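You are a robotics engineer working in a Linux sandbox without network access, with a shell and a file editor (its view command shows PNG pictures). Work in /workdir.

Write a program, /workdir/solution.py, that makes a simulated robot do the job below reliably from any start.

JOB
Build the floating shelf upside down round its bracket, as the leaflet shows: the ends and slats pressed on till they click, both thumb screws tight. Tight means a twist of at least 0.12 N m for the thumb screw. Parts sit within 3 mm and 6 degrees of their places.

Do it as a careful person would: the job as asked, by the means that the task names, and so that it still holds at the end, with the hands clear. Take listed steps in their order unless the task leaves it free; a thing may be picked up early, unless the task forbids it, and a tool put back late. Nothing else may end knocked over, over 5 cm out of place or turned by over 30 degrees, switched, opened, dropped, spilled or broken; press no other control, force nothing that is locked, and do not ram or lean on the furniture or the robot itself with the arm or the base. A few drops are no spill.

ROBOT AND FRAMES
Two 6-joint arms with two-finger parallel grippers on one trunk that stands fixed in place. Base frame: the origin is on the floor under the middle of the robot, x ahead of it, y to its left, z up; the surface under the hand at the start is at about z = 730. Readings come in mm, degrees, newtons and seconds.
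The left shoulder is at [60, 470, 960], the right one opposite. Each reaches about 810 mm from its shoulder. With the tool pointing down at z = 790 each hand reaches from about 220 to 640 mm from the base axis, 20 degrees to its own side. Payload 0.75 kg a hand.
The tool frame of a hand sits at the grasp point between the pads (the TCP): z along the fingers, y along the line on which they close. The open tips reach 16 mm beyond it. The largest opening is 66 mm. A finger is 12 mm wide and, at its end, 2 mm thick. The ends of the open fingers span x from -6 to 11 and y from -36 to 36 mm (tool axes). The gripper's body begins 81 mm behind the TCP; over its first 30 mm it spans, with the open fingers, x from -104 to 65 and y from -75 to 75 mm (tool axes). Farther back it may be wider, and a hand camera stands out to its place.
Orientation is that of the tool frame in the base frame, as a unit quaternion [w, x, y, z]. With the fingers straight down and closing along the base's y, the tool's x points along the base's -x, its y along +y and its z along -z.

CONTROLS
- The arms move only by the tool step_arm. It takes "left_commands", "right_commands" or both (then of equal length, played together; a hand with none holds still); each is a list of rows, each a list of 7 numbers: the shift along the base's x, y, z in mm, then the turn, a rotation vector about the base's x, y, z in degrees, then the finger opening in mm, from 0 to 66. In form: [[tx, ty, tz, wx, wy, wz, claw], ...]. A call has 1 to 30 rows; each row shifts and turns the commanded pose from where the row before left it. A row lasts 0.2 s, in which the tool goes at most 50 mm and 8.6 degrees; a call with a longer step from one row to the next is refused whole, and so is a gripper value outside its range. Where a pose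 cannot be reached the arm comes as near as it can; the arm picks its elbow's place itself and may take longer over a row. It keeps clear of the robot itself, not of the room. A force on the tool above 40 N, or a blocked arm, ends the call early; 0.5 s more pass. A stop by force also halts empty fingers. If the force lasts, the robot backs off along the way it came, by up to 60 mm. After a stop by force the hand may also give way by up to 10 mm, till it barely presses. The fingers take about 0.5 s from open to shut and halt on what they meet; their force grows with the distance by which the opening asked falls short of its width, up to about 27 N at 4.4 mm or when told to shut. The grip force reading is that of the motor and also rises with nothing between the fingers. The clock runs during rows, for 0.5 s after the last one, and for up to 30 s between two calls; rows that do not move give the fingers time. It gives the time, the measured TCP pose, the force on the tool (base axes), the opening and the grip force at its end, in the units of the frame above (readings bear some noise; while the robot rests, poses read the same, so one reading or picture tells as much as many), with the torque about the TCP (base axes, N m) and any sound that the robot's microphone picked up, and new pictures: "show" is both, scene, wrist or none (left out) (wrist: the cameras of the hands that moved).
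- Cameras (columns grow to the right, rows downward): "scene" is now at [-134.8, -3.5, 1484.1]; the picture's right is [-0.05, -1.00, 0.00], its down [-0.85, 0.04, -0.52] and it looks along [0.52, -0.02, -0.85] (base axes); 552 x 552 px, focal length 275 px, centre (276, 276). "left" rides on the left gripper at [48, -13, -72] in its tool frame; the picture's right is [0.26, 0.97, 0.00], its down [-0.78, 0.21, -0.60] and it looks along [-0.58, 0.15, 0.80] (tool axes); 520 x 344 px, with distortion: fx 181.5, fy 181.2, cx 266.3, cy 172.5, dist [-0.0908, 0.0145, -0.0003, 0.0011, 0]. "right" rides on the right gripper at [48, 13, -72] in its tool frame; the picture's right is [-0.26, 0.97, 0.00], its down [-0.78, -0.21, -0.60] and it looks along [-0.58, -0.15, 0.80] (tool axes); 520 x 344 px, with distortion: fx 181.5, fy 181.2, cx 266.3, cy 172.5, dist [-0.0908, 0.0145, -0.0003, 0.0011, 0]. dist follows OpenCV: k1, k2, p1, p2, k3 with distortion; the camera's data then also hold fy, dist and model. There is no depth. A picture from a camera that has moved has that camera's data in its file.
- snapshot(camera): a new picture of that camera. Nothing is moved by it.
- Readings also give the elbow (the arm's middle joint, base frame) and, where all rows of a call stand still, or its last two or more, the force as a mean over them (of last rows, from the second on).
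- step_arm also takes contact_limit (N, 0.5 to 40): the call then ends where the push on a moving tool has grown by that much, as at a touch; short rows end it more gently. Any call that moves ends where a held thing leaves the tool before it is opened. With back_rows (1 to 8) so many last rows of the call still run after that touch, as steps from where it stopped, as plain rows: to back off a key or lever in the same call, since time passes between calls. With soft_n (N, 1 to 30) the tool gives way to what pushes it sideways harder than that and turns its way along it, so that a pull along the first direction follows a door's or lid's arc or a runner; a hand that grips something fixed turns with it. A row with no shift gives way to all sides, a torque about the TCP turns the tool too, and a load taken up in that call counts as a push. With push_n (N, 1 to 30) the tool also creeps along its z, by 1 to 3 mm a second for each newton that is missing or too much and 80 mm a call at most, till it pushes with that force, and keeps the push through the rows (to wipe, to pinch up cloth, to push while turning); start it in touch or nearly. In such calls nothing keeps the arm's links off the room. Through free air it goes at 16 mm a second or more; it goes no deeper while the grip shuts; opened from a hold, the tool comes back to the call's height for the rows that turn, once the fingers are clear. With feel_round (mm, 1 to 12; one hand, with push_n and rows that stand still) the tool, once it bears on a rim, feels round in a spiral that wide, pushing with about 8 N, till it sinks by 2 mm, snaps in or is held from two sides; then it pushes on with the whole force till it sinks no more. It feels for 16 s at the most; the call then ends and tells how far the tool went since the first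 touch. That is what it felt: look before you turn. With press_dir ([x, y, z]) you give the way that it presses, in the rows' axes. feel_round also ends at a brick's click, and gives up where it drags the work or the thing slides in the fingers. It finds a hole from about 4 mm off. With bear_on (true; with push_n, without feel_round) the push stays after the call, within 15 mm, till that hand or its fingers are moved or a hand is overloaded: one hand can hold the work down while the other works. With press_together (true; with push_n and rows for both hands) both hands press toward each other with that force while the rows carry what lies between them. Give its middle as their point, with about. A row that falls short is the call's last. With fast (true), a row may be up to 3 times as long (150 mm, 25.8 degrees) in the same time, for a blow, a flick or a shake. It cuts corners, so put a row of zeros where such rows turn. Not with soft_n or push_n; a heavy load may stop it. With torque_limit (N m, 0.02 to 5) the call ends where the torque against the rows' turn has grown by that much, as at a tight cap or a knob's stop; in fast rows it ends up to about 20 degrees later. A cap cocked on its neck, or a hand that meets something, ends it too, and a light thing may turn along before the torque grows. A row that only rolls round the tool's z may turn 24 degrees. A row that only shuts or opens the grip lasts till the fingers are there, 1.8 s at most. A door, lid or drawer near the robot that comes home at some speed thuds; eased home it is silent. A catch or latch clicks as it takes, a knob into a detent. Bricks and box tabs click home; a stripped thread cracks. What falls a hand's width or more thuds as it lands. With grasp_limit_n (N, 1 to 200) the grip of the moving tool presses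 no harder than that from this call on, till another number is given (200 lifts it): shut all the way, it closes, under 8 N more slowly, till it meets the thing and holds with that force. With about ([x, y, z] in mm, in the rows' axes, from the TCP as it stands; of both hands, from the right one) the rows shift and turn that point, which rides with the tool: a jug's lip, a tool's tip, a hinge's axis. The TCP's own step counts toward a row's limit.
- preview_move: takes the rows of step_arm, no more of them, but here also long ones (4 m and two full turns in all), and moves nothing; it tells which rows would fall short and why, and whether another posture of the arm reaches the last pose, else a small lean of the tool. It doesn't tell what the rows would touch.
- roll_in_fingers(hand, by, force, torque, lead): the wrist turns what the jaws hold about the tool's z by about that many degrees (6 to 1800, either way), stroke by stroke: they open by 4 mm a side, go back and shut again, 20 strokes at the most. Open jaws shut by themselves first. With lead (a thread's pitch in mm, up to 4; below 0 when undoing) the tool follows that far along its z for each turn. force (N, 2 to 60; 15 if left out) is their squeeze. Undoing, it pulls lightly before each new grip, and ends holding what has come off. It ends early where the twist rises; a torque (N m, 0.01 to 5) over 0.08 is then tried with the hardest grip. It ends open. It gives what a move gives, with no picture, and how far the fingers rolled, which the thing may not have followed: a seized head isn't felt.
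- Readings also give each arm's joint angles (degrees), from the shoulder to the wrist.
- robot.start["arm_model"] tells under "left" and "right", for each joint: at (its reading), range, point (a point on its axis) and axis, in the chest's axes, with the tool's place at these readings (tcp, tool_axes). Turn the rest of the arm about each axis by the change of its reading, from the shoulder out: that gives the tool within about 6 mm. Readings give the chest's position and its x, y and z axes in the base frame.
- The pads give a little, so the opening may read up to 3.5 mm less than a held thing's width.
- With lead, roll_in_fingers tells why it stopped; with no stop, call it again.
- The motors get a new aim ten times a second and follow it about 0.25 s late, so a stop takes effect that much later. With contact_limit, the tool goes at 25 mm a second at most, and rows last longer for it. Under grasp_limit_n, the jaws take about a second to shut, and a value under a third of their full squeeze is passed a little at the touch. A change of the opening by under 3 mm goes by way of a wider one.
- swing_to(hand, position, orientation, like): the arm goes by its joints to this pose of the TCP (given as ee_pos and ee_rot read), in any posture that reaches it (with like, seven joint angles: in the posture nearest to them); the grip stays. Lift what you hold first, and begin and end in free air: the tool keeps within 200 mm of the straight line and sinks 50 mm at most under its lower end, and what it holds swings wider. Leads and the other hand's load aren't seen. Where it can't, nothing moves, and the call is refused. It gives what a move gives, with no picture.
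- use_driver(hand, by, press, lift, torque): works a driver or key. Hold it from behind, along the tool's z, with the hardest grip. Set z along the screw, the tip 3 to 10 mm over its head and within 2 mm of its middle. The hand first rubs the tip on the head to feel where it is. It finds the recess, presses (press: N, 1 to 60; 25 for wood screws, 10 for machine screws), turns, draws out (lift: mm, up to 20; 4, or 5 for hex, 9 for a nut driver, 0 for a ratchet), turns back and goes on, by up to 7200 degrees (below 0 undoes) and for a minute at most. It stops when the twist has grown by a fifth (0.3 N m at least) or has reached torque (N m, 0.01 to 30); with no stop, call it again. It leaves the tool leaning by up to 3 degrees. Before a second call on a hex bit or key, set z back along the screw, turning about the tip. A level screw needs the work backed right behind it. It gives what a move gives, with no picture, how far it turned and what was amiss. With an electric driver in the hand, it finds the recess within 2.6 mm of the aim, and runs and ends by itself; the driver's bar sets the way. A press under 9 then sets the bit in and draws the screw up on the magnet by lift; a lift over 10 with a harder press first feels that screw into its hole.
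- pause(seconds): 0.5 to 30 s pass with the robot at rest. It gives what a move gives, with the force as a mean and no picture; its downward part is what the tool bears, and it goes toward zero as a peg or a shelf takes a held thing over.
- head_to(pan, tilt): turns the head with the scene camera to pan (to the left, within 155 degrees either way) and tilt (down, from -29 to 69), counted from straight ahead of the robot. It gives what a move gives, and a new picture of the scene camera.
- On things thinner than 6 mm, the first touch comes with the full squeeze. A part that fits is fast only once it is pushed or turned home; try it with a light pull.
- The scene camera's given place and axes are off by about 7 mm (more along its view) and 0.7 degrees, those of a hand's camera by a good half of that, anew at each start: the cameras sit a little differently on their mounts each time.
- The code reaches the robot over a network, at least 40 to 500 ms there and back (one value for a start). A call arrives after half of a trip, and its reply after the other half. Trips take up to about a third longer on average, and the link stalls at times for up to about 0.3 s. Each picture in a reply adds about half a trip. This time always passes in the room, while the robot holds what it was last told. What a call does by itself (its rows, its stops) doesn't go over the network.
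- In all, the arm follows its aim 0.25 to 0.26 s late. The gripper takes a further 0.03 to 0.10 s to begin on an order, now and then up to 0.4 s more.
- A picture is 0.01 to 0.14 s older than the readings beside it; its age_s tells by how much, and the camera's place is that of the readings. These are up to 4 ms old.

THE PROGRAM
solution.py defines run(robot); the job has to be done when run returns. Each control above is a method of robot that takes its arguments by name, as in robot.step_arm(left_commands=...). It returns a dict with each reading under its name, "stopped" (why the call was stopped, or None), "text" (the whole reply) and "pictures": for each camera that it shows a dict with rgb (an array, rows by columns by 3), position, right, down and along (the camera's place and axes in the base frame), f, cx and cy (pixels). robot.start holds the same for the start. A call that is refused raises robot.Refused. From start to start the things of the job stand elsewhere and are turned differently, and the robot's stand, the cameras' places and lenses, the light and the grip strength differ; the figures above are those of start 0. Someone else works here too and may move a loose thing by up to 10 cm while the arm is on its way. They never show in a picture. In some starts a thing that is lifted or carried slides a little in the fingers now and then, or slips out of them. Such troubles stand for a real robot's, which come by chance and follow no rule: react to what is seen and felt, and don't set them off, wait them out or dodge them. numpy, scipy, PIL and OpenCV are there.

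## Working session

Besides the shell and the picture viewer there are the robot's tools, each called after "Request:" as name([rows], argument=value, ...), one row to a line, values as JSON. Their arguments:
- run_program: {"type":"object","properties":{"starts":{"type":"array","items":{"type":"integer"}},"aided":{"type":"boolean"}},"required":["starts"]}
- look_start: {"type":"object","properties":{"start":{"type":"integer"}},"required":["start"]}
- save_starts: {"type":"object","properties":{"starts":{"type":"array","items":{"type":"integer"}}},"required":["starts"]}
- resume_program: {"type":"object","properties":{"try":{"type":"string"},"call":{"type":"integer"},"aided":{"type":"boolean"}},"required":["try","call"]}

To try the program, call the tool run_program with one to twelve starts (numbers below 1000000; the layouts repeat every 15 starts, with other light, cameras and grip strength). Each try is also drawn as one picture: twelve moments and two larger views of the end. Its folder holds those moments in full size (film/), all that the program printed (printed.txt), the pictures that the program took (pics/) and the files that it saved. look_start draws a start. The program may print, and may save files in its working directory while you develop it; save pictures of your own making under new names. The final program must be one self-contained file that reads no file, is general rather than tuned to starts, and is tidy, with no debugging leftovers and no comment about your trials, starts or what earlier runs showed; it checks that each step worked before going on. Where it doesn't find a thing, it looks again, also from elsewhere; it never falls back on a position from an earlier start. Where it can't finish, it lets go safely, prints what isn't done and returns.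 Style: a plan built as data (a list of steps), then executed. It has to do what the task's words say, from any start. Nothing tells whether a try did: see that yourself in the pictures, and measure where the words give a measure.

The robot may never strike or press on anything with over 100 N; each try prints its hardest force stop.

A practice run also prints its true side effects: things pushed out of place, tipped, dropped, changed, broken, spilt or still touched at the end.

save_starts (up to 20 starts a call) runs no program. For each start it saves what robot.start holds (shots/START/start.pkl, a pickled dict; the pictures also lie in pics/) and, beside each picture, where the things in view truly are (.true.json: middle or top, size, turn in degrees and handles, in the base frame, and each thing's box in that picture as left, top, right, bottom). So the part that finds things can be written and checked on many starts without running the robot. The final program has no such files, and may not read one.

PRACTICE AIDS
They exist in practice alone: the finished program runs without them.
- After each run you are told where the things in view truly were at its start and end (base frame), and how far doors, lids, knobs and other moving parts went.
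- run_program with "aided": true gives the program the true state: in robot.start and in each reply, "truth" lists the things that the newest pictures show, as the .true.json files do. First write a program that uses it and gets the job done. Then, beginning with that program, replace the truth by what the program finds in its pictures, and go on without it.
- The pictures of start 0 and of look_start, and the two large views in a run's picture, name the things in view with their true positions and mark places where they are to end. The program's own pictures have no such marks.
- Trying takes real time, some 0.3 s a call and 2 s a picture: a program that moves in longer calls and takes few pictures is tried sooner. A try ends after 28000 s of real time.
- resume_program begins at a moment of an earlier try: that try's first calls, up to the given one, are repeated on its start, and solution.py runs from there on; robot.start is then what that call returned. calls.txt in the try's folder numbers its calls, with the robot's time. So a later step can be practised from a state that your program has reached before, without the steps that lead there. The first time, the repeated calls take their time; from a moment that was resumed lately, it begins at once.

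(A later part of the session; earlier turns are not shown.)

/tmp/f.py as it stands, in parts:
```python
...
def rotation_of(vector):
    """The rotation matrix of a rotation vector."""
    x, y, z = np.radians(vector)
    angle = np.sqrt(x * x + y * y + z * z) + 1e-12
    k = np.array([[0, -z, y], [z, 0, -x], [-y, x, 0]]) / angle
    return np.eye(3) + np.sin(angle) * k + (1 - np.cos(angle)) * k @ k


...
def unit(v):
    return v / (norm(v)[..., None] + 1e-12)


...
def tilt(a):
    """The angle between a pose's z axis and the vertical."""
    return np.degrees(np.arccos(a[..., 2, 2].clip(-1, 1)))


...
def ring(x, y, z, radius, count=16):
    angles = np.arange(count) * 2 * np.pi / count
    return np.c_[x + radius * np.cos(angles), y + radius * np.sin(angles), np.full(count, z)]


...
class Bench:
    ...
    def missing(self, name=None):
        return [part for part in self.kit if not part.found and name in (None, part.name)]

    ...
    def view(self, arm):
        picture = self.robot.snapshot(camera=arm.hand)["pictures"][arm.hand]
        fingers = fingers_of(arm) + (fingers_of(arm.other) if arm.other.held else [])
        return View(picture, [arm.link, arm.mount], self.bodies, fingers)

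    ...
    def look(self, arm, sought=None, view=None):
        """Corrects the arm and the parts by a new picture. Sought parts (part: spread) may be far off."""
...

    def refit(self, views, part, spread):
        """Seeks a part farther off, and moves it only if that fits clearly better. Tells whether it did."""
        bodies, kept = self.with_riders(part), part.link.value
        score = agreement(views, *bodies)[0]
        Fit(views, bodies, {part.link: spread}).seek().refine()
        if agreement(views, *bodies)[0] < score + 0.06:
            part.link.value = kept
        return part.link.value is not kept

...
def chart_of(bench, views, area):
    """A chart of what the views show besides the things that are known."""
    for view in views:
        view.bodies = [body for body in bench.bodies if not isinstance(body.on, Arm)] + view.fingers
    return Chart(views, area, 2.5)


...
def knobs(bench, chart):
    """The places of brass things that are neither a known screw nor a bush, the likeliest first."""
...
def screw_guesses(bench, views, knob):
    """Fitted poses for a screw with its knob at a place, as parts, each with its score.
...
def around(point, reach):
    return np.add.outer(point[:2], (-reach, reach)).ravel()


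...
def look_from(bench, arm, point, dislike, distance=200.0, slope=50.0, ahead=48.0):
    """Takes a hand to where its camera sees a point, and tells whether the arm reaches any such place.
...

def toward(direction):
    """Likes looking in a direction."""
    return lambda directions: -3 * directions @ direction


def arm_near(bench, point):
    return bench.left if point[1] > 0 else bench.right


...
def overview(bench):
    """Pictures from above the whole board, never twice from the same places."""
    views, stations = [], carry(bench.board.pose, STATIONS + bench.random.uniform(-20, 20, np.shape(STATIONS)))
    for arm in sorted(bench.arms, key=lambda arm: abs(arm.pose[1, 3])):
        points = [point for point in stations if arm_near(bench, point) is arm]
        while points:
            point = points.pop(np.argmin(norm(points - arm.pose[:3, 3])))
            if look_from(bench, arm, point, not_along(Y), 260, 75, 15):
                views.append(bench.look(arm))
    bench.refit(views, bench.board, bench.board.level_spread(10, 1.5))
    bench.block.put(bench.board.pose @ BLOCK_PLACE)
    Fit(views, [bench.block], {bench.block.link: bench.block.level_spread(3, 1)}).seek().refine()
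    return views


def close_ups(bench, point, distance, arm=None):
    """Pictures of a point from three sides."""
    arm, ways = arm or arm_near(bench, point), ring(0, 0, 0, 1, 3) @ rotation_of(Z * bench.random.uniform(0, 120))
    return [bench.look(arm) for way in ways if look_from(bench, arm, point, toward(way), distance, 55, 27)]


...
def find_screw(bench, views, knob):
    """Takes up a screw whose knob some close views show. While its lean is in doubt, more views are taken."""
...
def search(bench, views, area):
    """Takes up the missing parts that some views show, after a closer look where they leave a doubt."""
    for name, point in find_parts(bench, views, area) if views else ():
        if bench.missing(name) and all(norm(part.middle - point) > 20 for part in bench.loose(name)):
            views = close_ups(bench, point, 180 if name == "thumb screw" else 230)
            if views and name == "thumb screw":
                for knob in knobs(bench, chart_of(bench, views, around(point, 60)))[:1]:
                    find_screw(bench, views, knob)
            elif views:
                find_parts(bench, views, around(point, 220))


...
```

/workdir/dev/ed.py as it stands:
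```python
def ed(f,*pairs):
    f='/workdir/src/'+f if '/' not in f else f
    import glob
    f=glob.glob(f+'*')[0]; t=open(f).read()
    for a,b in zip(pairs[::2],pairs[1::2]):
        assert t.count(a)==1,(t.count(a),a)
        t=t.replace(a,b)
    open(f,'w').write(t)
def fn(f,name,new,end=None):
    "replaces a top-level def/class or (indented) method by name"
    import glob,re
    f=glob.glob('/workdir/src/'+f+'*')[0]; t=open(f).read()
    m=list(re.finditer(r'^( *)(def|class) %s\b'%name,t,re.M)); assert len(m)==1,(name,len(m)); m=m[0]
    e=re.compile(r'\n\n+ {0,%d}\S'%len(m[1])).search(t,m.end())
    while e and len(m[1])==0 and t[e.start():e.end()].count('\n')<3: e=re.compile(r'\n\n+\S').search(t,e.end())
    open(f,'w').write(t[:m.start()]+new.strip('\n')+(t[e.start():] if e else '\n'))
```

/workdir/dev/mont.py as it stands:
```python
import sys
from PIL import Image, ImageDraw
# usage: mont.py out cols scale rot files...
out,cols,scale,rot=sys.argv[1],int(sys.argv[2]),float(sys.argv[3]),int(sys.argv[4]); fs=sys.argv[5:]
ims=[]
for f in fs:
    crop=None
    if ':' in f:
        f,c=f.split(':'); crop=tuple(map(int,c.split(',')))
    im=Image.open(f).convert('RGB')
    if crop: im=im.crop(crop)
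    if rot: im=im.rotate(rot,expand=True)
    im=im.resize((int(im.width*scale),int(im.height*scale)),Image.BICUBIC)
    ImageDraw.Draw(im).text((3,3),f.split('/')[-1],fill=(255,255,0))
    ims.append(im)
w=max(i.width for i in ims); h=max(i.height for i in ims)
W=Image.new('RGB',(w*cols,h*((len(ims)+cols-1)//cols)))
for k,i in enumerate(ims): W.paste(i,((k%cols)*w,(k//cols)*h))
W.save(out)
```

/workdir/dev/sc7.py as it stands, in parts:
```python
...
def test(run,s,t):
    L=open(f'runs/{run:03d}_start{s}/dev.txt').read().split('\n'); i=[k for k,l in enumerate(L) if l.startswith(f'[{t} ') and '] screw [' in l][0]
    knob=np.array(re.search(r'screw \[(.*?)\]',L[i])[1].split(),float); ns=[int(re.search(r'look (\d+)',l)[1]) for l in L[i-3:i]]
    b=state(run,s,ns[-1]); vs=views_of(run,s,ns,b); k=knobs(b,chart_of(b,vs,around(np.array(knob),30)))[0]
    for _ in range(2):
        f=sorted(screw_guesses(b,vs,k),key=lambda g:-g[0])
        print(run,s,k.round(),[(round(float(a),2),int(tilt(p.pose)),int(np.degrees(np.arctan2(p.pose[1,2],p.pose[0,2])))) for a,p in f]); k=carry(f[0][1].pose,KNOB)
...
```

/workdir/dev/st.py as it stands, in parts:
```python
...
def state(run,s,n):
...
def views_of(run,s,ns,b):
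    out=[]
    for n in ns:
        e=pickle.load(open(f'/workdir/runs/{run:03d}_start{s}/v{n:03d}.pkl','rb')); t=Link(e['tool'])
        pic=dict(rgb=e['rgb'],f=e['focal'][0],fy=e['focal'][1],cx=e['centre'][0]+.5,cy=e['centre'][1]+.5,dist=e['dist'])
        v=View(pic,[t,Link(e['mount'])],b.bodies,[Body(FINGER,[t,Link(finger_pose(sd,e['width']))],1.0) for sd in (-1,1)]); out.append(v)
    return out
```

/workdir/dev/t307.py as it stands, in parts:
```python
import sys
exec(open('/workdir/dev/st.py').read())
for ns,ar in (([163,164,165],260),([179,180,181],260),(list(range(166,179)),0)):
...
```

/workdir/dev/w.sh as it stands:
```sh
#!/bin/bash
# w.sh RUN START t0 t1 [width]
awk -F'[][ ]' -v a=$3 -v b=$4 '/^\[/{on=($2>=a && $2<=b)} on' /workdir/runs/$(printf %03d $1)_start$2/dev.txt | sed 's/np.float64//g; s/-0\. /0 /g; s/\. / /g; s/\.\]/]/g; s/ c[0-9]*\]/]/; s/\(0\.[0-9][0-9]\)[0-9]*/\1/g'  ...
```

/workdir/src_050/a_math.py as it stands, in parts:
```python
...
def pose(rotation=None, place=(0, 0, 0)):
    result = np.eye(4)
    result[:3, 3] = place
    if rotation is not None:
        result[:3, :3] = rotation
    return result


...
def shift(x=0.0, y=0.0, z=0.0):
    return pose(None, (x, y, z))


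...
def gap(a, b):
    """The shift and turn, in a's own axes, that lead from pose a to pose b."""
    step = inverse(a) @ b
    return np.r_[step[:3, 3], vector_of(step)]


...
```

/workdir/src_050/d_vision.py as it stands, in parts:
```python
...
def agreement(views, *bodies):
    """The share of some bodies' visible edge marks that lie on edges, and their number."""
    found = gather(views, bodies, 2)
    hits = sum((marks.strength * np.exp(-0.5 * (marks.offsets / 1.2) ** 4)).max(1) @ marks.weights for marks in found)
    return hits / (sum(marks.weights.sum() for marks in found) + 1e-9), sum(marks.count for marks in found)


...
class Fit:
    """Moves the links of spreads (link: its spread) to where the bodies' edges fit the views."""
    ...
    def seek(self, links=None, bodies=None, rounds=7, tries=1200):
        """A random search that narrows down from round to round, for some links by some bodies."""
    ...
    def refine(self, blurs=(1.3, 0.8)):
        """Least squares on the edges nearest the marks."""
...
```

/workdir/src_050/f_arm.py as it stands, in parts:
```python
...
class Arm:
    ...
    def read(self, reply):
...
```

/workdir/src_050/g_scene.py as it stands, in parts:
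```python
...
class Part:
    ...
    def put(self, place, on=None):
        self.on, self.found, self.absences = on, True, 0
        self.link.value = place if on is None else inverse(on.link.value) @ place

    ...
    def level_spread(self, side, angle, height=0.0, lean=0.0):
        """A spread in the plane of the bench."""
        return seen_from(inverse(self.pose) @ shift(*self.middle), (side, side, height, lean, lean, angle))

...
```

```bash
cd /workdir; for s in 412 415 416; do echo == $s; grep -E "\] (screw|TROUBLE|board|block|ABSENT)" runs/050_start$s/dev.txt | sed 's/np.float64//g; s/, None//g; s/\(0\.[0-9][0-9]\)[0-9]*/\1/g' | cut -c1-170 | head -40; done
```

```text
== 412
[72 c58] board [476.46 -97.96 739.] ((0.36), 2876)
[72 c58] board [476.46 -97.96 739.] ((0.36), 2876)
[72 c58] block [-0.82 -1.05 0. 0. 0. -1.33] ((0.37), 413)
[93 c64] screw [658.12 291.6 766.] [(0.77, 0), (0.75, 6), (0.78, 5), (0.76, 6), (0.76, 5), (0.75, 4), (0.76, 5)]
[128 c78] screw [658.12 -540.9 814.] [(0.21, 0), (-0.01, 9), (0.08, 88), (0.1, 92), (0.05, 99), (0.03, 94), (0.01, 126)]
[148 c86] screw [660.62 236.6 754.] [(0.38, 0), (0.42, 36), (0.46, 40), (0.38, 86), (0.41, 35), (0.3, 169), (0.34, 93)]
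[164 c92] screw [659.74 235.57 749.98] [(0.37, 0), (0.44, 35), (0.44, 34), (0.4, 30), (0.42, 47), (0.44, 42), (0.42, 29)]
[184 c98] screw [660.63 235.7 749.28] [(0.39, 0), (0.45, 38), (0.45, 38), (0.44, 46), (0.45, 37), (0.45, 37), (0.47, 43)]
[204 c106] screw [695.62 -220.9 760.] [(0.28, 0), (0.22, 44), (0.19, 37), (0.21, 97), (0.18, 28), (0.2, 92), (0.19, 171)]
[204 c106] TROUBLE find the parts not found: thumb screw 
[246 c138] board [476.46 -97.96 739.] ((0.45), 2133)
[246 c138] board [482.86 -97.06 739.] ((0.58), 2170)
[246 c138] block [-2. 1.19 0. 0. 0. 0.07] ((0.73), 400)
[265 c146] screw [659.86 235.76 760.] [(0.18, 0), (0.62, 41), (0.61, 41), (0.47, 32), (0.49, 31), (0.43, 136), (0.45, 98)]
== 415
[73 c58] board [468.6 -1.3 739.] ((0.43), 2655)
[73 c58] board [468.6 -1.3 739.] ((0.43), 2655)
[73 c58] block [2.12 -0.57 0. 0. 0. -0.41] ((0.70), 402)
[113 c71] screw [325.4 145.83 766.] [(0.75, 0), (0.69, 3), (0.64, 3), (0.63, 4), (0.67, 3), (0.66, 6), (0.65, 6)]
[129 c79] screw [695.4 -89.17 760.] [(0.36, 0), (0.27, 23), (0.26, 86), (0.25, 35), (0.23, 28), (0.21, 88), (0.22, 25)]
[143 c87] screw [672.9 365.83 754.] [(0.44, 0), (0.42, 1), (0.42, 6), (0.35, 15), (0.31, 17), (0.37, 165), (0.3, 112)]
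[163 c94] screw [674.07 365.67 758.67] [(0.36, 0), (0.31, 173), (0.25, 13), (0.23, 18), (0.23, 18), (0.19, 89), (0.19, 28)]
[184 c101] screw [587.9 -456.67 814.] [(0.32, 0), (0.17, 90), (0.16, 165), (0.15, 89), (0.15, 92), (0.16, 83), (0.14, 59)]
[184 c101] TROUBLE find the parts not found: thumb screw 
[227 c133] board [468.6 -1.3 739.] ((0.58), 1847)
[227 c133] board [468.6 -1.3 739.] ((0.58), 1847)
[227 c133] block [3.03 -0.45 0. 0. 0. -0.58] ((0.75), 394)
[242 c141] screw [702.9 -84.17 754.] [(0.22, 0), (0.27, 53), (0.24, 85), (0.03, 8), (0.25, 44), (0.24, 94), (0.21, 84)]
[256 c147] screw [620.4 -431.67 814.] [(0.19, 0), (0.07, 90), (0.07, 102), (0.08, 87), (0.06, 95), (0.06, 94), (0.03, 80)]
[270 c155] screw [657.9 368.33 772.] [(0.47, 0), (0.4, 4), (0.36, 176), (0.33, 36), (0.29, 14), (0.21, 83), (0.33, 32)]
[289 c162] screw [666.24 369.28 768.3] [(0.33, 0), (0.3, 6), (0.26, 176), (0.2, 90), (0.19, 93), (0.15, 91), (0.13, 81)]
[305 c170] screw [702.9 -84.17 754.] [(0.16, 0), (0.27, 52), (0.28, 50), (0.22, 85), (0.27, 94), (0.21, 97), (0.22, 89)]
[325 c178] screw [342.9 145.83 814.] [(0.28, 0), (0.23, 6), (0.19, 178), (0.12, 117), (0.1, 88), (0.1, 82), (0.08, 64)]
[325 c178] TROUBLE find the parts not found: thumb screw 
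[371 c210] board [468.6 -1.3 739.] ((0.58), 1714)
[371 c210] board [468.6 -1.3 739.] ((0.58), 1714)
[371 c210] block [2.61 -0.27 0. 0. 0. -0.57] ((0.71), 399)
[399 c223] screw [700.4 -84.17 754.] [(0.11, 0), (0.33, 124), (0.28, 51), (0.3, 27), (0.27, 84), (0.21, 59), (0.25, 58)]
[420 c231] screw [330.4 163.33 814.] [(0.34, 0), (0.3, 3), (0.2, 86), (0.2, 93), (0.16, 87), (0.14, 93), (0.13, 128)]
[429 c237] screw [667.9 370.83 760.] [(0.5, 0), (0.49, 12), (0.44, 3), (0.48, 2), (0.39, 169), (0.44, 19), (0.32, 86)]
[448 c244] screw [671.65 369.93 760.3] [(0.39, 0), (0.22, 8), (0.29, 13), (0.26, 13), (0.25, 12), (0.26, 13), (0.27, 172)]
[463 c250] screw [675.28 368.03 756.82] [(0.39, 0), (0.3, 13), (0.3, 12), (0.29, 19), (0.29, 18), (0.27, 167), (0.3, 11)]
[480 c258] screw [720.4 -71.67 736.] [(-0.25, 0), (0.32, 101), (0.37, 89), (0.36, 89), (0.3, 60), (0.35, 93), (0.34, 97)]
[480 c258] TROUBLE find the parts not found: thumb screw 
[522 c290] board [468.6 -1.3 739.] ((0.60), 1761)
[522 c290] board [468.6 -1.3 739.] ((0.60), 1761)
[522 c290] block [2.02 -0.36 0. 0. 0. -0.44] ((0.75), 400)
[537 c298] screw [702.9 -84.17 754.] [(0.29, 0), (0.34, 55), (0.24, 7), (0.24, 91), (0.21, 96), (0.18, 85), (0.21, 96)]
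[550 c304] screw [645.4 -441.67 814.] [(0.13, 0), (0.11, 6), (0.07, 97), (0.06, 96), (0.06, 98), (0.03, 96), (0.03, 104)]
[562 c312] screw [662.9 370.83 766.] [(0.49, 0), (0.45, 2), (0.41, 3), (0.34, 164), (0.3, 34), (0.31, 91), (0.36, 37)]
[573 c318] screw [670.49 370.27 761.33] [(0.4, 0), (0.33, 176), (0.28, 3), (0.26, 13), (0.27, 19), (0.23, 91), (0.16, 96)]
[592 c325] screw [675.28 367.89 756.76] [(0.36, 0), (0.26, 13), (0.27, 13), (0.25, 12), (0.25, 16), (0.24, 166), (0.24, 17)]
[612 c332] screw [335.4 170.83 814.] [(0.32, 0), (0.29, 1), (0.26, 175), (0.14, 95), (0.17, 101), (0.14, 97), (0.13, 20)]
[625 c338] screw [690.4 370.83 736.] [(-0.18, 0), (0.66, 177), (0.35, 94), (0.31, 52), (0.33, 93), (0.31, 79), (0.33, 67)]
[1301 c786] TROUBLE set the drilled slat on its dowels the right arm was stopped: stopped in row 9 (right hand): the held thing left the tool; the commanded pose is now t
== 416
[84 c58] board [413.84 -72.96 739.] ((0.38), 2858)
[84 c58] board [413.84 -72.96 739.] ((0.38), 2858)
[84 c58] block [-0.59 2.48 0. 0. 0. -0.9] ((0.32), 380)
[106 c64] screw [559.84 209.69 772.] [(0.73, 0), (0.69, 2), (0.69, 2), (0.69, 3), (0.68, 2), (0.68, 2), (0.69, 2)]
[125 c71] screw [554.84 189.69 814.] [(0.28, 0), (0.22, 6), (0.2, 176), (0.11, 85), (0.06, 82), (0.08, 86), (0.09, 100)]
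[144 c78] screw [272.34 -320.31 814.] [(0.18, 0), (0.15, 5), (0.02, 170), (0.01, 105), (0.08, 101), (0.06, 97), (0.06, 94)]
[165 c86] screw [577.34 222.19 802.] [(0.39, 0), (0.4, 26), (0.44, 41), (0.4, 23), (0.17, 12), (0.34, 32), (0.35, 31)]
[186 c93] screw [572.44 219.33 792.07] [(0.29, 0), (0.22, 177), (0.21, 25), (0.21, 28), (0.22, 26), (0.19, 34), (0.18, 11)]
[209 c101] screw [604.84 -525.31 808.] [(0.16, 0), (0.11, 2), (0.0, 170), (0.02, 87), (-0.01, 91), (-0.02, 104), (0.0, 95)]
[221 c107] screw [652.34 -162.81 760.] [(0.29, 0), (0.27, 40), (0.24, 32), (0.26, 38), (0.23, 16), (0.22, 98), (0.22, 26)]
[221 c107] TROUBLE find the parts not found: thumb screw 
[269 c139] board [413.84 -72.96 739.] ((0.50), 2077)
[269 c139] board [413.93 -85.93 739.] ((0.61), 2132)
[269 c139] block [-0.55 -0.02 0. 0. 0. -0.52] ((0.61), 363)
[286 c145] screw [594.71 -525.91 814.] [(0.21, 0), (0.18, 7), (0.16, 5), (0.16, 5), (0.07, 91), (0.08, 90), (0.05, 170)]
[298 c151] screw [652.21 -163.41 760.] [(0.31, 0), (0.29, 6), (0.25, 37), (0.25, 45), (0.22, 14), (0.24, 14), (0.23, 25)]
[315 c159] screw [577.21 221.59 802.] [(0.46, 0), (0.46, 37), (0.44, 14), (0.45, 30), (0.45, 29), (0.42, 28), (0.39, 28)]
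[334 c166] screw [575.56 218.48 794.2] [(0.35, 0), (0.24, 40), (0.24, 27), (0.21, 21), (0.22, 37), (0.23, 21), (0.22, 12)]
[353 c174] screw [642.21 -283.41 760.] [(0.27, 0), (0.15, 169), (0.26, 94), (0.22, 28), (0.17, 105), (0.22, 34), (0.21, 31)]
[388 c187] TROUBLE find the parts not found: thumb screw 
[435 c219] board [413.93 -85.93 739.] ((0.60), 2290)
[435 c219] board [413.93 -85.93 739.] ((0.60), 2290)
[435 c219] block [-0.76 -0.05 0. 0. 0. -0.33] ((0.61), 338)
[452 c225] screw [559.71 239.09 814.] [(0.29, 0), (0.07, 12), (0.22, 176), (0.13, 93), (0.13, 101), (0.13, 126), (0.12, 85)]
[472 c232] screw [589.71 -535.91 814.] [(0.21, 0), (-0.02, 12), (0.06, 104), (0.05, 96), (0.05, 87), (0.03, 96), (0.05, 94)]
[488 c239] screw [577.21 221.59 802.] [(0.42, 0), (0.43, 30), (0.42, 34), (0.41, 34), (0.4, 23), (0.36, 28), (0.35, 20)]
[508 c246] screw [575.86 216.97 791.57] [(0.31, 0), (0.2, 26), (0.2, 24), (0.19, 12), (0.18, 12), (0.2, 32), (0.18, 22)]
[526 c254] screw [642.21 -283.41 760.] [(0.24, 0), (0.23, 24), (0.23, 32), (0.25, 85), (0.24, 49), (0.24, 103), (0.23, 23)]
[536 c260] screw [659.71 -165.91 754.] [(0.3, 0), (0.32, 174), (0.29, 55), (0.24, 84), (0.25, 95), (0.21, 103), (0.23, 85)]
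[553 c267] screw [639.71 264.09 736.] [(-0.15, 0), (0.68, 177), (0.37, 86), (0.33, 93), (0.32, 90), (0.33, 69), (0.3, 90)]
```

```bash
cd /workdir; grep -B4 -E "^\[(143|270|625) c[0-9]*\] screw" runs/050_start415/dev.txt | cut -c1-100; grep -B4 -E "^\[(165|553) c[0-9]*\] screw" runs/050_start416/dev.txt | cut -c1-100;  dev/w.sh 50 416 0 84 120 | head -24
```

```text
[129 c79] screw [695.4 -89.17 760.] [(0.36, 0, None), (0.27, 23, None), (0.26, 86, None), (0.25, 35,
[140 c83]  look 29 l 0.1s [0.4 0.6 -1. -0. 0. -0.] P0.00/0 B0.49/54 
[141 c85]  look 30 l 0.0s [-0.1 0.2 -0.4 -0. -0. -0.] P0.00/0 B0.51/50 
[143 c87]  look 31 l 0.0s [-0.1 0.2 -0.1 -0. -0. -0.] P0.00/0 B0.50/50 
[143 c87] screw [672.9 365.83 754.] [(0.44, 0, None), (0.42, 1, None), (0.42, 6, None), (0.35, 15, N
--
[256 c147] screw [620.4 -431.67 814.] [(0.19, 0, None), (0.07, 90, None), (0.07, 102, None), (0.08, 
[267 c151]  look 57 l 0.0s [0.6 0. -0.3 -0. 0.1 0.2] P0.00/0 B0.71/54 
[269 c153]  look 58 l 0.0s [0.4 -0.1 0. -0. 0.1 0.1] P0.00/0 B0.85/77 
[270 c155]  look 59 l 0.0s [0.2 0.1 -0.1 -0. 0.1 0.1] P0.00/0 B0.91/85 
[270 c155] screw [657.9 368.33 772.] [(0.47, 0, None), (0.4, 4, None), (0.36, 176, None), (0.33, 36,
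--
[612 c332] screw [335.4 170.83 814.] [(0.32, 0, None), (0.29, 1, None), (0.26, 175, None), (0.14, 95
[616 c334]  look 134 l 0.1s [0.3 -0.2 0.4 -0. 0. 0.] P0.85/9 B0.47/98 
[620 c336]  look 135 l 0.0s [0.3 -0. -0.1 -0. 0.1 0.] P0.00/0 B0.77/85 
[625 c338]  look 136 l 0.1s [-0.4 0.1 -0.1 0. 0. -0.] P0.79/298 B0.71/232 
[625 c338] screw [690.4 370.83 736.] [(-0.18, 0, None), (0.66, 177, None), (0.35, 94, None), (0.31, 
[144 c78] screw [272.34 -320.31 814.] [(0.18, 0, None), (0.15, 5, None), (0.02, 170, None), (0.01, 1
[157 c82]  look 29 l 0.1s [-0.3 0.2 -0.2 -0.1 0. -0.] P0.89/53 B0.30/85 
[163 c84]  look 30 l 0.1s [0.4 -0.1 -0.2 0. -0. -0.] P0.98/4 B0.49/78 
[165 c86]  look 31 l 0.1s [0. -0.2 -0.2 0. 0. -0.] P0.91/4 B0.48/77 
[165 c86] screw [577.34 222.19 802.] [(0.39, 0, None), (0.4, 26, None), (0.44, 41, None), (0.4, 23, 
--
[536 c260] screw [659.71 -165.91 754.] [(0.3, 0, None), (0.32, 174, None), (0.29, 55, None), (0.24, 
[545 c263]  look 106 l 0.1s [0.2 0.4 0.5 -0. -0. -0.1] P0.94/3 B0.55/73 
[549 c265]  look 107 l 0.1s [-0.2 -0.1 -0.3 -0. -0. -0.] P0.00/0 B0.80/65 
[553 c267]  look 108 l 0.1s [0.4 -0.3 -0.2 -0.1 -0.1 0.] P0.81/304 B0.84/239 
[553 c267] screw [639.71 264.09 736.] [(-0.15, 0, None), (0.68, 177, None), (0.37, 86, None), (0.33,
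[0] STEP find the board and the panel
[8] scene [411.49 -84.51 739] -0.62 [512.23 -85.25 739] ((0.83), 166)
[25]  look 1 l 0.1s [20.4 -5 -1.2 -0.2 1.1 -0.6] P0.69/426 B0.41/190 board:0.41/190[1.4 2.6 0 0 0 0.4]
[25]  look 2 l 0.0s [-0.2 1 -0.2 -0.2 0.1 -0.1] P0.72/226 B0.54/172 board:0.54/172[1.8 2.3 0 0 0 -0.2]
[25]  look 3 l 0.0s [0 0.3 -0.7 0.1 -0.2 -0.1] P0.73/189 B0.46/259 board:0.46/259[-0.1 3.8 0 0 0 0.1]
[46]  look 4 r 0.1s [-7.8 16.3 0.4 -1.2 0.1 -3.5] P0.68/463 B0.30/170 board:0.30/170[-1.2 1.7 0 0 0 -0.1]
[46]  look 5 r 0.1s [-0.3 2.3 0.4 -0.1 0.4 -0.1] P0.67/336 B0.31/279 board:0.31/279[1.6 3.5 0 0 0 0.2]
[46]  look 6 r 0.1s [-1.6 -1.3 1.3 0 0.2 -0.1] P0.81/282 B0.33/391 board:0.33/391[-1.3 -2.4 0 0 0 -0.3]
[46] STEP find the parts
[49]  look 7 r 0.0s [-0.8 -0.2 -0.7 0.3 0.2 0.1] P0.85/302 B0.41/317 
[51]  look 8 r 0.0s [-1.2 0 1.2 0.1 0.2 0.2] P0.80/207 B0.42/373 
[54]  look 9 r 0.0s [0.6 -0.1 0 0 0.2 -0.1] P0.78/265 B0.25/295 
[56]  look 10 r 0.0s [0.7 0.8 -0.4 -0.3 0 -0] P0.84/104 B0.12/113 
[59]  look 11 r 0.0s [0.1 0.1 0.7 0 0.1 0.1] P0.80/28 B0.44/431 
[62]  look 12 r 0.0s [0.2 0.1 -0.4 0 0.1 -0] P0.82/196 B0.27/214 
[65]  look 13 r 0.0s [-0.5 -0.5 0.2 0.3 0 -0.2] P0.75/449 B0.30/158 
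[71]  look 14 l 0.0s [-1.8 -0.3 1.4 0 -0.1 0.1] P0.00/0 B0.61/274 
[73]  look 15 l 0.0s [-0.5 -0.9 -0.4 0.1 0 0.1] P0.83/131 B0.14/51 
[76]  look 16 l 0.0s [0.4 0.8 -1.4 -0.3 0.1 0.1] P0.89/177 B0.46/148 
[79]  look 17 l 0.0s [0.3 0.4 -0.1 -0.1 0.2 -0.2] P0.70/96 B0.49/349 
[81]  look 18 l 0.0s [-0.2 -0.5 0.1 0 0 0.2] P0.80/362 B0.60/54 
[84]  look 19 l 0.0s [-0.2 -0.3 0.2 0.1 0 -0] P0.85/161 B0.48/79 
[84] board [413.84 -72.96 739] ((0.38), 2858)
[84] board [413.84 -72.96 739] ((0.38), 2858)
```

```bash
cd /workdir; python dev/mont.py pics/a.png 3 0.8 0 runs/050_start415/v0{29,30,31}.jpg runs/050_start416/v0{29,30,31}.jpg runs/050_start416/v0{14,15,18}.jpg
```

```text
(no output)
```

View /workdir/pics/a.png

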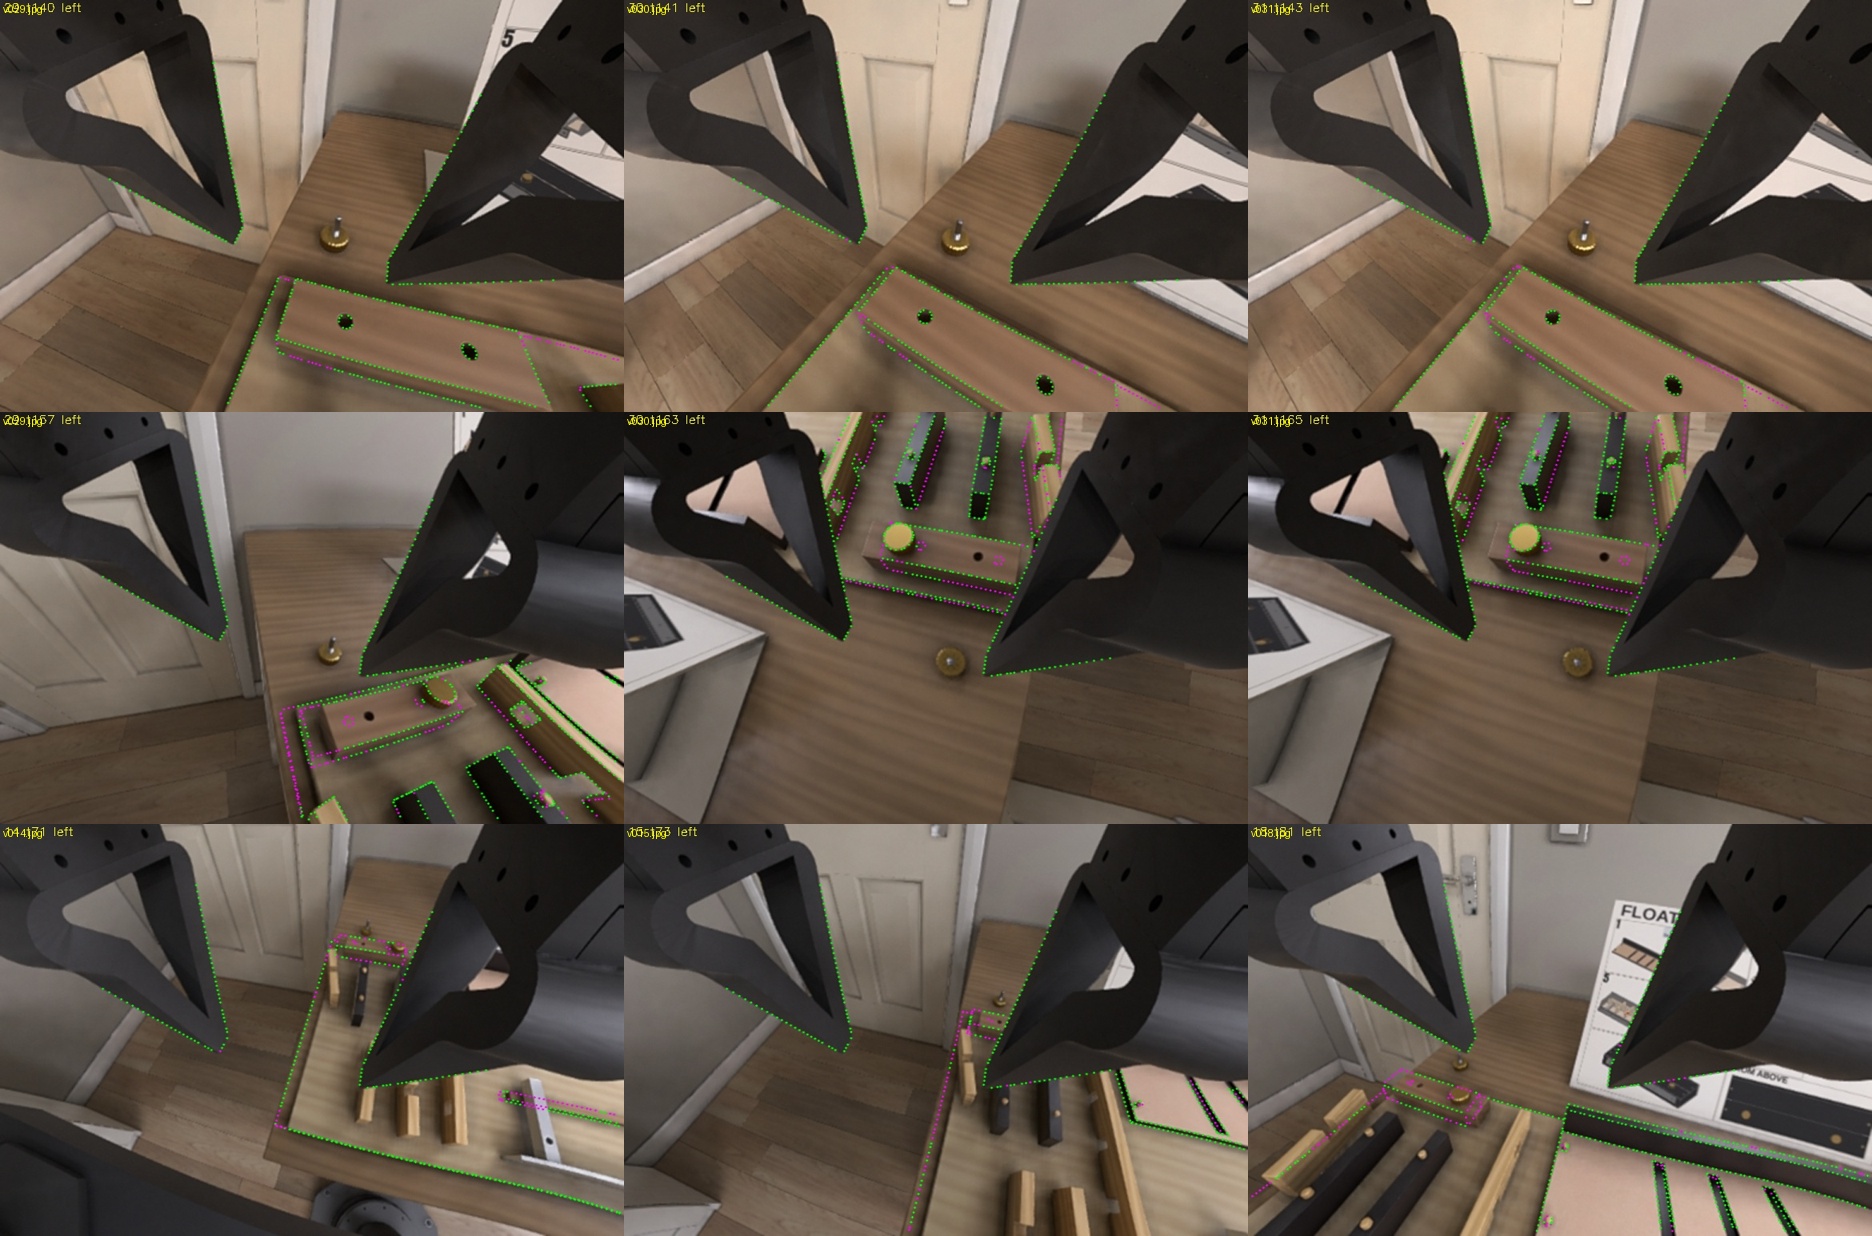

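```bash
cd /workdir; export OMP_NUM_THREADS=1 OPENBLAS_NUM_THREADS=1; cat > dev/tb.py <<'E'
exec(open('/workdir/dev/st.py').read())
import re
for run,s in [(49,305),(49,307)]+[(50,s) for s in (405,408,409,410,411,412,413,414,415,416,417,419)]:
    L=open(f'runs/{run:03d}_start{s}/dev.txt').read(); a=L.index('STEP find the parts'); z=L.index('] block')
    ns=[int(n) for n in re.findall(r'look (\d+)',L[a:z])]; cs=[int(n) for n in re.findall(r'look (\d+)',L[:a])][-6:]
    b=state(run,s,ns[-1]); vs=views_of(run,s,ns,b); cv=views_of(run,s,cs,b); P=b.board.pose
    err=lambda: gap(b.panel.pose@shift(-99),b.board.pose)[[0,1,5]].round(1)
    out=[s,err(),'%.2f'%agreement(vs,b.board)[0]]
    for V in (cv,vs,cv+vs):
        b.board.put(P); a0=agreement(V,b.board)[0]; Fit(V,[b.board],{b.board.link:b.board.level_spread(10,1.5)}).seek().refine(); out+=['|',err(),'%.2f>%.2f'%(a0,agreement(V,b.board)[0])]
    print(*out)
E
timeout 500 python dev/tb.py
```

```text
305 [-10.5  -2.    2.2] 0.26 | [ 2.4  7.1 -0.1] 0.17>0.33 | [-0.3  1.2  0.3] 0.26>0.45 | [-0.3  1.4  0.3] 0.23>0.37
307 [ 1.6  0.6 -0.8] 0.42 | [ 1.9 -6.4 -0.9] 0.28>0.30 | [ 1.5  0.4 -0.8] 0.42>0.42 | [ 1.8  0.5 -0.8] 0.37>0.37
405 [0.8 5.5 0.3] 0.40 | [0.4 2.1 0.7] 0.30>0.34 | [ 0.6 -0.   0.3] 0.40>0.43 | [0.5 0.8 0.4] 0.37>0.39
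408 [ 0.5 -1.5  0.1] 0.46 | [ 1.1 -1.4 -0. ] 0.24>0.24 | [ 0.5 -0.6  0.2] 0.46>0.46 | [ 0.5 -0.9  0.1] 0.37>0.37
409 [ 0.1  2.8 -0.1] 0.45 | [-0.4  3.2  0.1] 0.34>0.35 | [-0.2  2.4 -0.1] 0.45>0.46 | [-0.3  2.8 -0. ] 0.41>0.41
410 [ 0.8 -0.2  0.2] 0.50 | [ 0.8 -5.8  0. ] 0.35>0.36 | [ 0.7 -0.2  0.2] 0.50>0.50 | [ 0.7 -0.1  0.2] 0.45>0.45
411 [ 0.8 -0.2  0.2] 0.47 | [ 0.5 -6.8  0.4] 0.38>0.40 | [ 0.7 -0.2  0.2] 0.47>0.47 | [ 0.6 -0.6  0.3] 0.44>0.44
412 [-5.7 -1.1  1. ] 0.36 | [ 3.4  3.5 -0.3] 0.24>0.32 | [ 1.4  0.5 -0.3] 0.36>0.41 | [ 0.6 -0.3 -0.1] 0.32>0.37
413 [ 0.3  0.6 -0. ] 0.47 | [-0.1 -0.1  0.1] 0.35>0.36 | [0.1 0.5 0. ] 0.47>0.47 | [0.  0.2 0. ] 0.43>0.43
414 [ 0.9 -5.1  0. ] 0.42 | [ 1.3 -3.9  0. ] 0.31>0.33 | [0.9 2.2 0.1] 0.42>0.42 | [ 1.  -4.   0.1] 0.38>0.39
415 [-2.1  0.5  0. ] 0.43 | [ 0.9  0.4 -0.5] 0.28>0.33 | [-1.6  0.3 -0.1] 0.43>0.44 | [-1.4  0.3 -0.1] 0.38>0.39
416 [ 0.9 12.2  0.2] 0.39 | [ 1.2 -7.3  0.2] 0.29>0.35 | [ 1.  -1.1  0.2] 0.39>0.44 | [ 1.  -1.9  0.2] 0.35>0.40
417 [ 0.9 -2.6 -0.2] 0.37 | [-0.4  6.6  0.1] 0.25>0.30 | [ 0.6  3.4 -0.1] 0.37>0.41 | [ 0.4  3.4 -0.1] 0.33>0.36
419 [ 0.7 -0.6  0.1] 0.47 | [ 0.1 -0.6  0.3] 0.31>0.32 | [ 0.5 -0.7  0.1] 0.47>0.47 | [ 0.3 -0.6  0.2] 0.41>0.41
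```

```bash
cd /workdir; export OMP_NUM_THREADS=1 OPENBLAS_NUM_THREADS=1; python - <<'E'
exec(open('/workdir/dev/ed.py').read())
ed('g_', '''    def refit(self, views, part, spread):
        """Seeks a part farther off, and moves it only if that fits clearly better. Tells whether it did."""''',
'''    def refit(self, views, part, spread, gain=0.06):
        """Seeks a part farther off, and moves it only if that fits better by some gain. Tells whether it did."""''',
"< score + 0.06:", "< score + gain:")
ed('i2', "bench.refit(views, bench.board, bench.board.level_spread(10, 1.5))","bench.refit(views, bench.board, bench.board.level_spread(10, 1.5), 0.01)",
'''def toward(direction):
    """Likes looking in a direction."""
    return lambda directions: -3 * directions @ direction
''','''def toward(direction, used=()):
    """Likes looking in a direction, unless it is near one that was used before."""
    return lambda directions: sum(8 * np.exp((directions @ way - 1) / 0.15) for way in used) - 3 * directions @ direction
''',
'''    arm, ways = arm or arm_near(bench, point), ring(0, 0, 0, 1, 3) @ rotation_of(Z * bench.random.uniform(0, 120))
    return [bench.look(arm) for way in ways if look_from(bench, arm, point, toward(way), distance, 55, 27)]
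''','''    arm, views = arm or arm_near(bench, point), []
    for way in ring(0, 0, 0, 1, 3) @ rotation_of(Z * bench.random.uniform(0, 120)):
        used = [unit((point - view.pose[:3, 3]) * (1, 1, 0)) for view in views]
        if look_from(bench, arm, point, toward(way, used), distance, 55, 27):
            views.append(bench.look(arm))
    return views
''',
'''                for knob in knobs(bench, chart_of(bench, views, around(point, 60)))[:1]:
                    find_screw(bench, views, knob)
''','''                for knob in knobs(bench, chart_of(bench, views, around(point, 110)))[:2]:
                    if bench.missing(name):
                        find_screw(bench, views, knob)
''')
E
python dev/final.py /tmp/f.py
cat > dev/tk.py <<'E'
exec(open('/workdir/dev/st.py').read())
import re
# all screw close-ups of run 50: the best knobs in the small and the large patch
for s in (405,408,409,410,411,412,413,414,415,416,417,419):
    L=open(f'runs/050_start{s}/dev.txt').read().split('\n')
    for i in [k for k,l in enumerate(L) if '] screw [' in l][:7]:
        knob=np.array(re.search(r'screw \[(.*?)\]',L[i])[1].split(),float); ns=[int(m[1]) for l in L[i-3:i] if (m:=re.search(r'look (\d+)',l))]
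        if knob[2]%1: continue
        b=state(50,s,ns[-1]); vs=views_of(50,s,ns,b); t=time.process_time()
        ks=knobs(b,chart_of(b,vs,around(knob,110)))[:2]; out=[]
        for k in ks:
            sc,g=max(screw_guesses(b,vs,k),key=lambda g:g[0]); out+=[k.round(),'%.2f/%d'%(sc,tilt(g.pose))]
        print(s,knob.round(),max(map(float,re.findall(r'\((-?[\d.]+),',L[i]))),'->',*out,'%.0fs'%(time.process_time()-t),flush=True)
E
timeout 570 python dev/tk.py
```

```text
3066 lines -> /tmp/f.py
undefined set() ; over 120: 1
405 [430. -30. 766.] 0.74 -> [430. -30. 766.] 0.74/0 [448. -23. 814.] 0.19/0 3s
405 [ 630. -483.  814.] 0.17 -> [ 630. -483.  814.] 0.18/0 2s
405 [453. 352. 766.] 0.62 -> [453. 352. 766.] 0.62/0 [440. 330. 814.] 0.23/0 3s
408 [457. 172. 766.] 0.72 -> [457. 172. 766.] 0.72/0 [432. 167. 808.] 0.26/7 3s
408 [660. 229. 754.] 0.65 -> [660. 229. 754.] 0.66/38 [607. 244. 814.] 0.20/0 3s
409 [653. 245. 754.] 0.7 -> [653. 245. 754.] 0.70/0 [620. 235. 796.] 0.19/0 3s
409 [515. 230. 766.] 0.78 -> [515. 230. 766.] 0.78/0 [508. 202. 814.] 0.24/0 3s
410 [666. 198. 754.] 0.76 -> [666. 198. 754.] 0.76/0 [773. 251. 748.] 0.19/83 3s
410 [476. 398. 748.] 0.64 -> [476. 398. 748.] 0.65/39 [473. 358. 814.] 0.19/91 3s
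411 [490. 305. 766.] 0.71 -> [490. 305. 766.] 0.71/0 [552. 250. 766.] 0.65/0 3s
411 [552. 250. 766.] 0.74 -> [552. 250. 766.] 0.74/0 [547. 223. 814.] 0.25/0 3s
412 [658. 292. 766.] 0.78 -> [661. 237. 754.] 0.46/43 [656. 294. 766.] 0.79/0 3s
412 [ 658. -541.  814.] 0.21 -> [ 658. -541.  814.] 0.21/0 1s
412 [661. 237. 754.] 0.46 -> [661. 237. 754.] 0.45/38 [658. 252. 814.] 0.32/0 3s
412 [ 696. -221.  760.] 0.28 -> [ 686. -113.  778.] 0.31/0 [ 586. -328.  772.] 0.36/0 2s
412 [660. 236. 760.] 0.62 -> [660. 236. 760.] 0.62/41 [660. 273. 808.] 0.19/175 3s
413 [645. 180. 772.] 0.69 -> [645. 180. 772.] 0.68/0 [615. 180. 808.] 0.21/0 3s
413 [455. -75. 766.] 0.81 -> [455. -75. 766.] 0.81/0 [470. -68. 814.] 0.23/0 3s
413 [469. -74. 784.] 0.33 -> [467. -74. 790.] 0.33/0 [442.  -6. 796.] 0.32/92 2s
413 [ 752. -279.  754.] 0.32 -> [ 752. -279.  754.] 0.30/51 [ 729. -171.  778.] 0.37/125 3s
413 [479.   1. 742.] 0.67 -> [467. -74. 784.] 0.21/0 [479.   1. 742.] 0.67/178 1s
414 [607. 130. 754.] 0.63 -> [612. 185. 760.] 0.61/0 [607. 127. 754.] 0.64/0 3s
414 [612. 187. 760.] 0.71 -> [612. 187. 760.] 0.70/0 [602. 212. 796.] 0.27/0 3s
415 [325. 146. 766.] 0.75 -> [325. 146. 766.] 0.75/0 [350. 161. 814.] 0.25/0 3s
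415 [695. -89. 760.] 0.36 -> [695. -89. 760.] 0.36/0 [725. -82. 736.] 0.31/93 2s
415 [673. 366. 754.] 0.44 -> [673. 366. 754.] 0.45/0 [623. 348. 814.] 0.20/0 3s
415 [ 588. -457.  814.] 0.32 -> [ 588. -457.  814.] 0.32/0 1s
415 [703. -84. 754.] 0.27 -> [703. -84. 754.] 0.27/53 [708.  21. 766.] 0.29/0 2s
415 [ 620. -432.  814.] 0.19 -> [ 620. -432.  814.] 0.19/0 1s
416 [560. 210. 772.] 0.73 -> [560. 210. 772.] 0.73/0 [640. 265. 736.] 0.61/178 2s
416 [555. 190. 814.] 0.28 -> [555. 190. 814.] 0.28/0 [640. 267. 736.] 0.69/175 2s
416 [ 272. -320.  814.] 0.18 -> [ 272. -320.  814.] 0.18/0 2s
416 [577. 222. 802.] 0.44 -> [575. 220. 796.] 0.43/27 [600. 290. 790.] 0.27/175 3s
416 [ 605. -525.  808.] 0.16 -> [ 605. -525.  808.] 0.16/0 1s
416 [ 652. -163.  760.] 0.29 -> [ 652. -163.  760.] 0.29/0 [ 625. -273.  778.] 0.32/0 3s
417 [593. 330. 766.] 0.75 -> [593. 330. 766.] 0.75/0 [518. 338. 766.] 0.72/0 3s
417 [515. 338. 766.] 0.77 -> [515. 338. 766.] 0.77/0 [578. 308. 808.] 0.29/0 3s
419 [395. 116. 766.] 0.72 -> [395. 116. 766.] 0.72/0 [395. 146. 814.] 0.22/0 3s
419 [ 595. -506.  814.] 0.21 -> [ 595. -506.  814.] 0.21/0 [ 538. -501.  814.] 0.21/0 3s
419 [553. 209. 760.] 0.65 -> [443. 124. 808.] 0.34/0 [553. 209. 760.] 0.64/8 3s
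```

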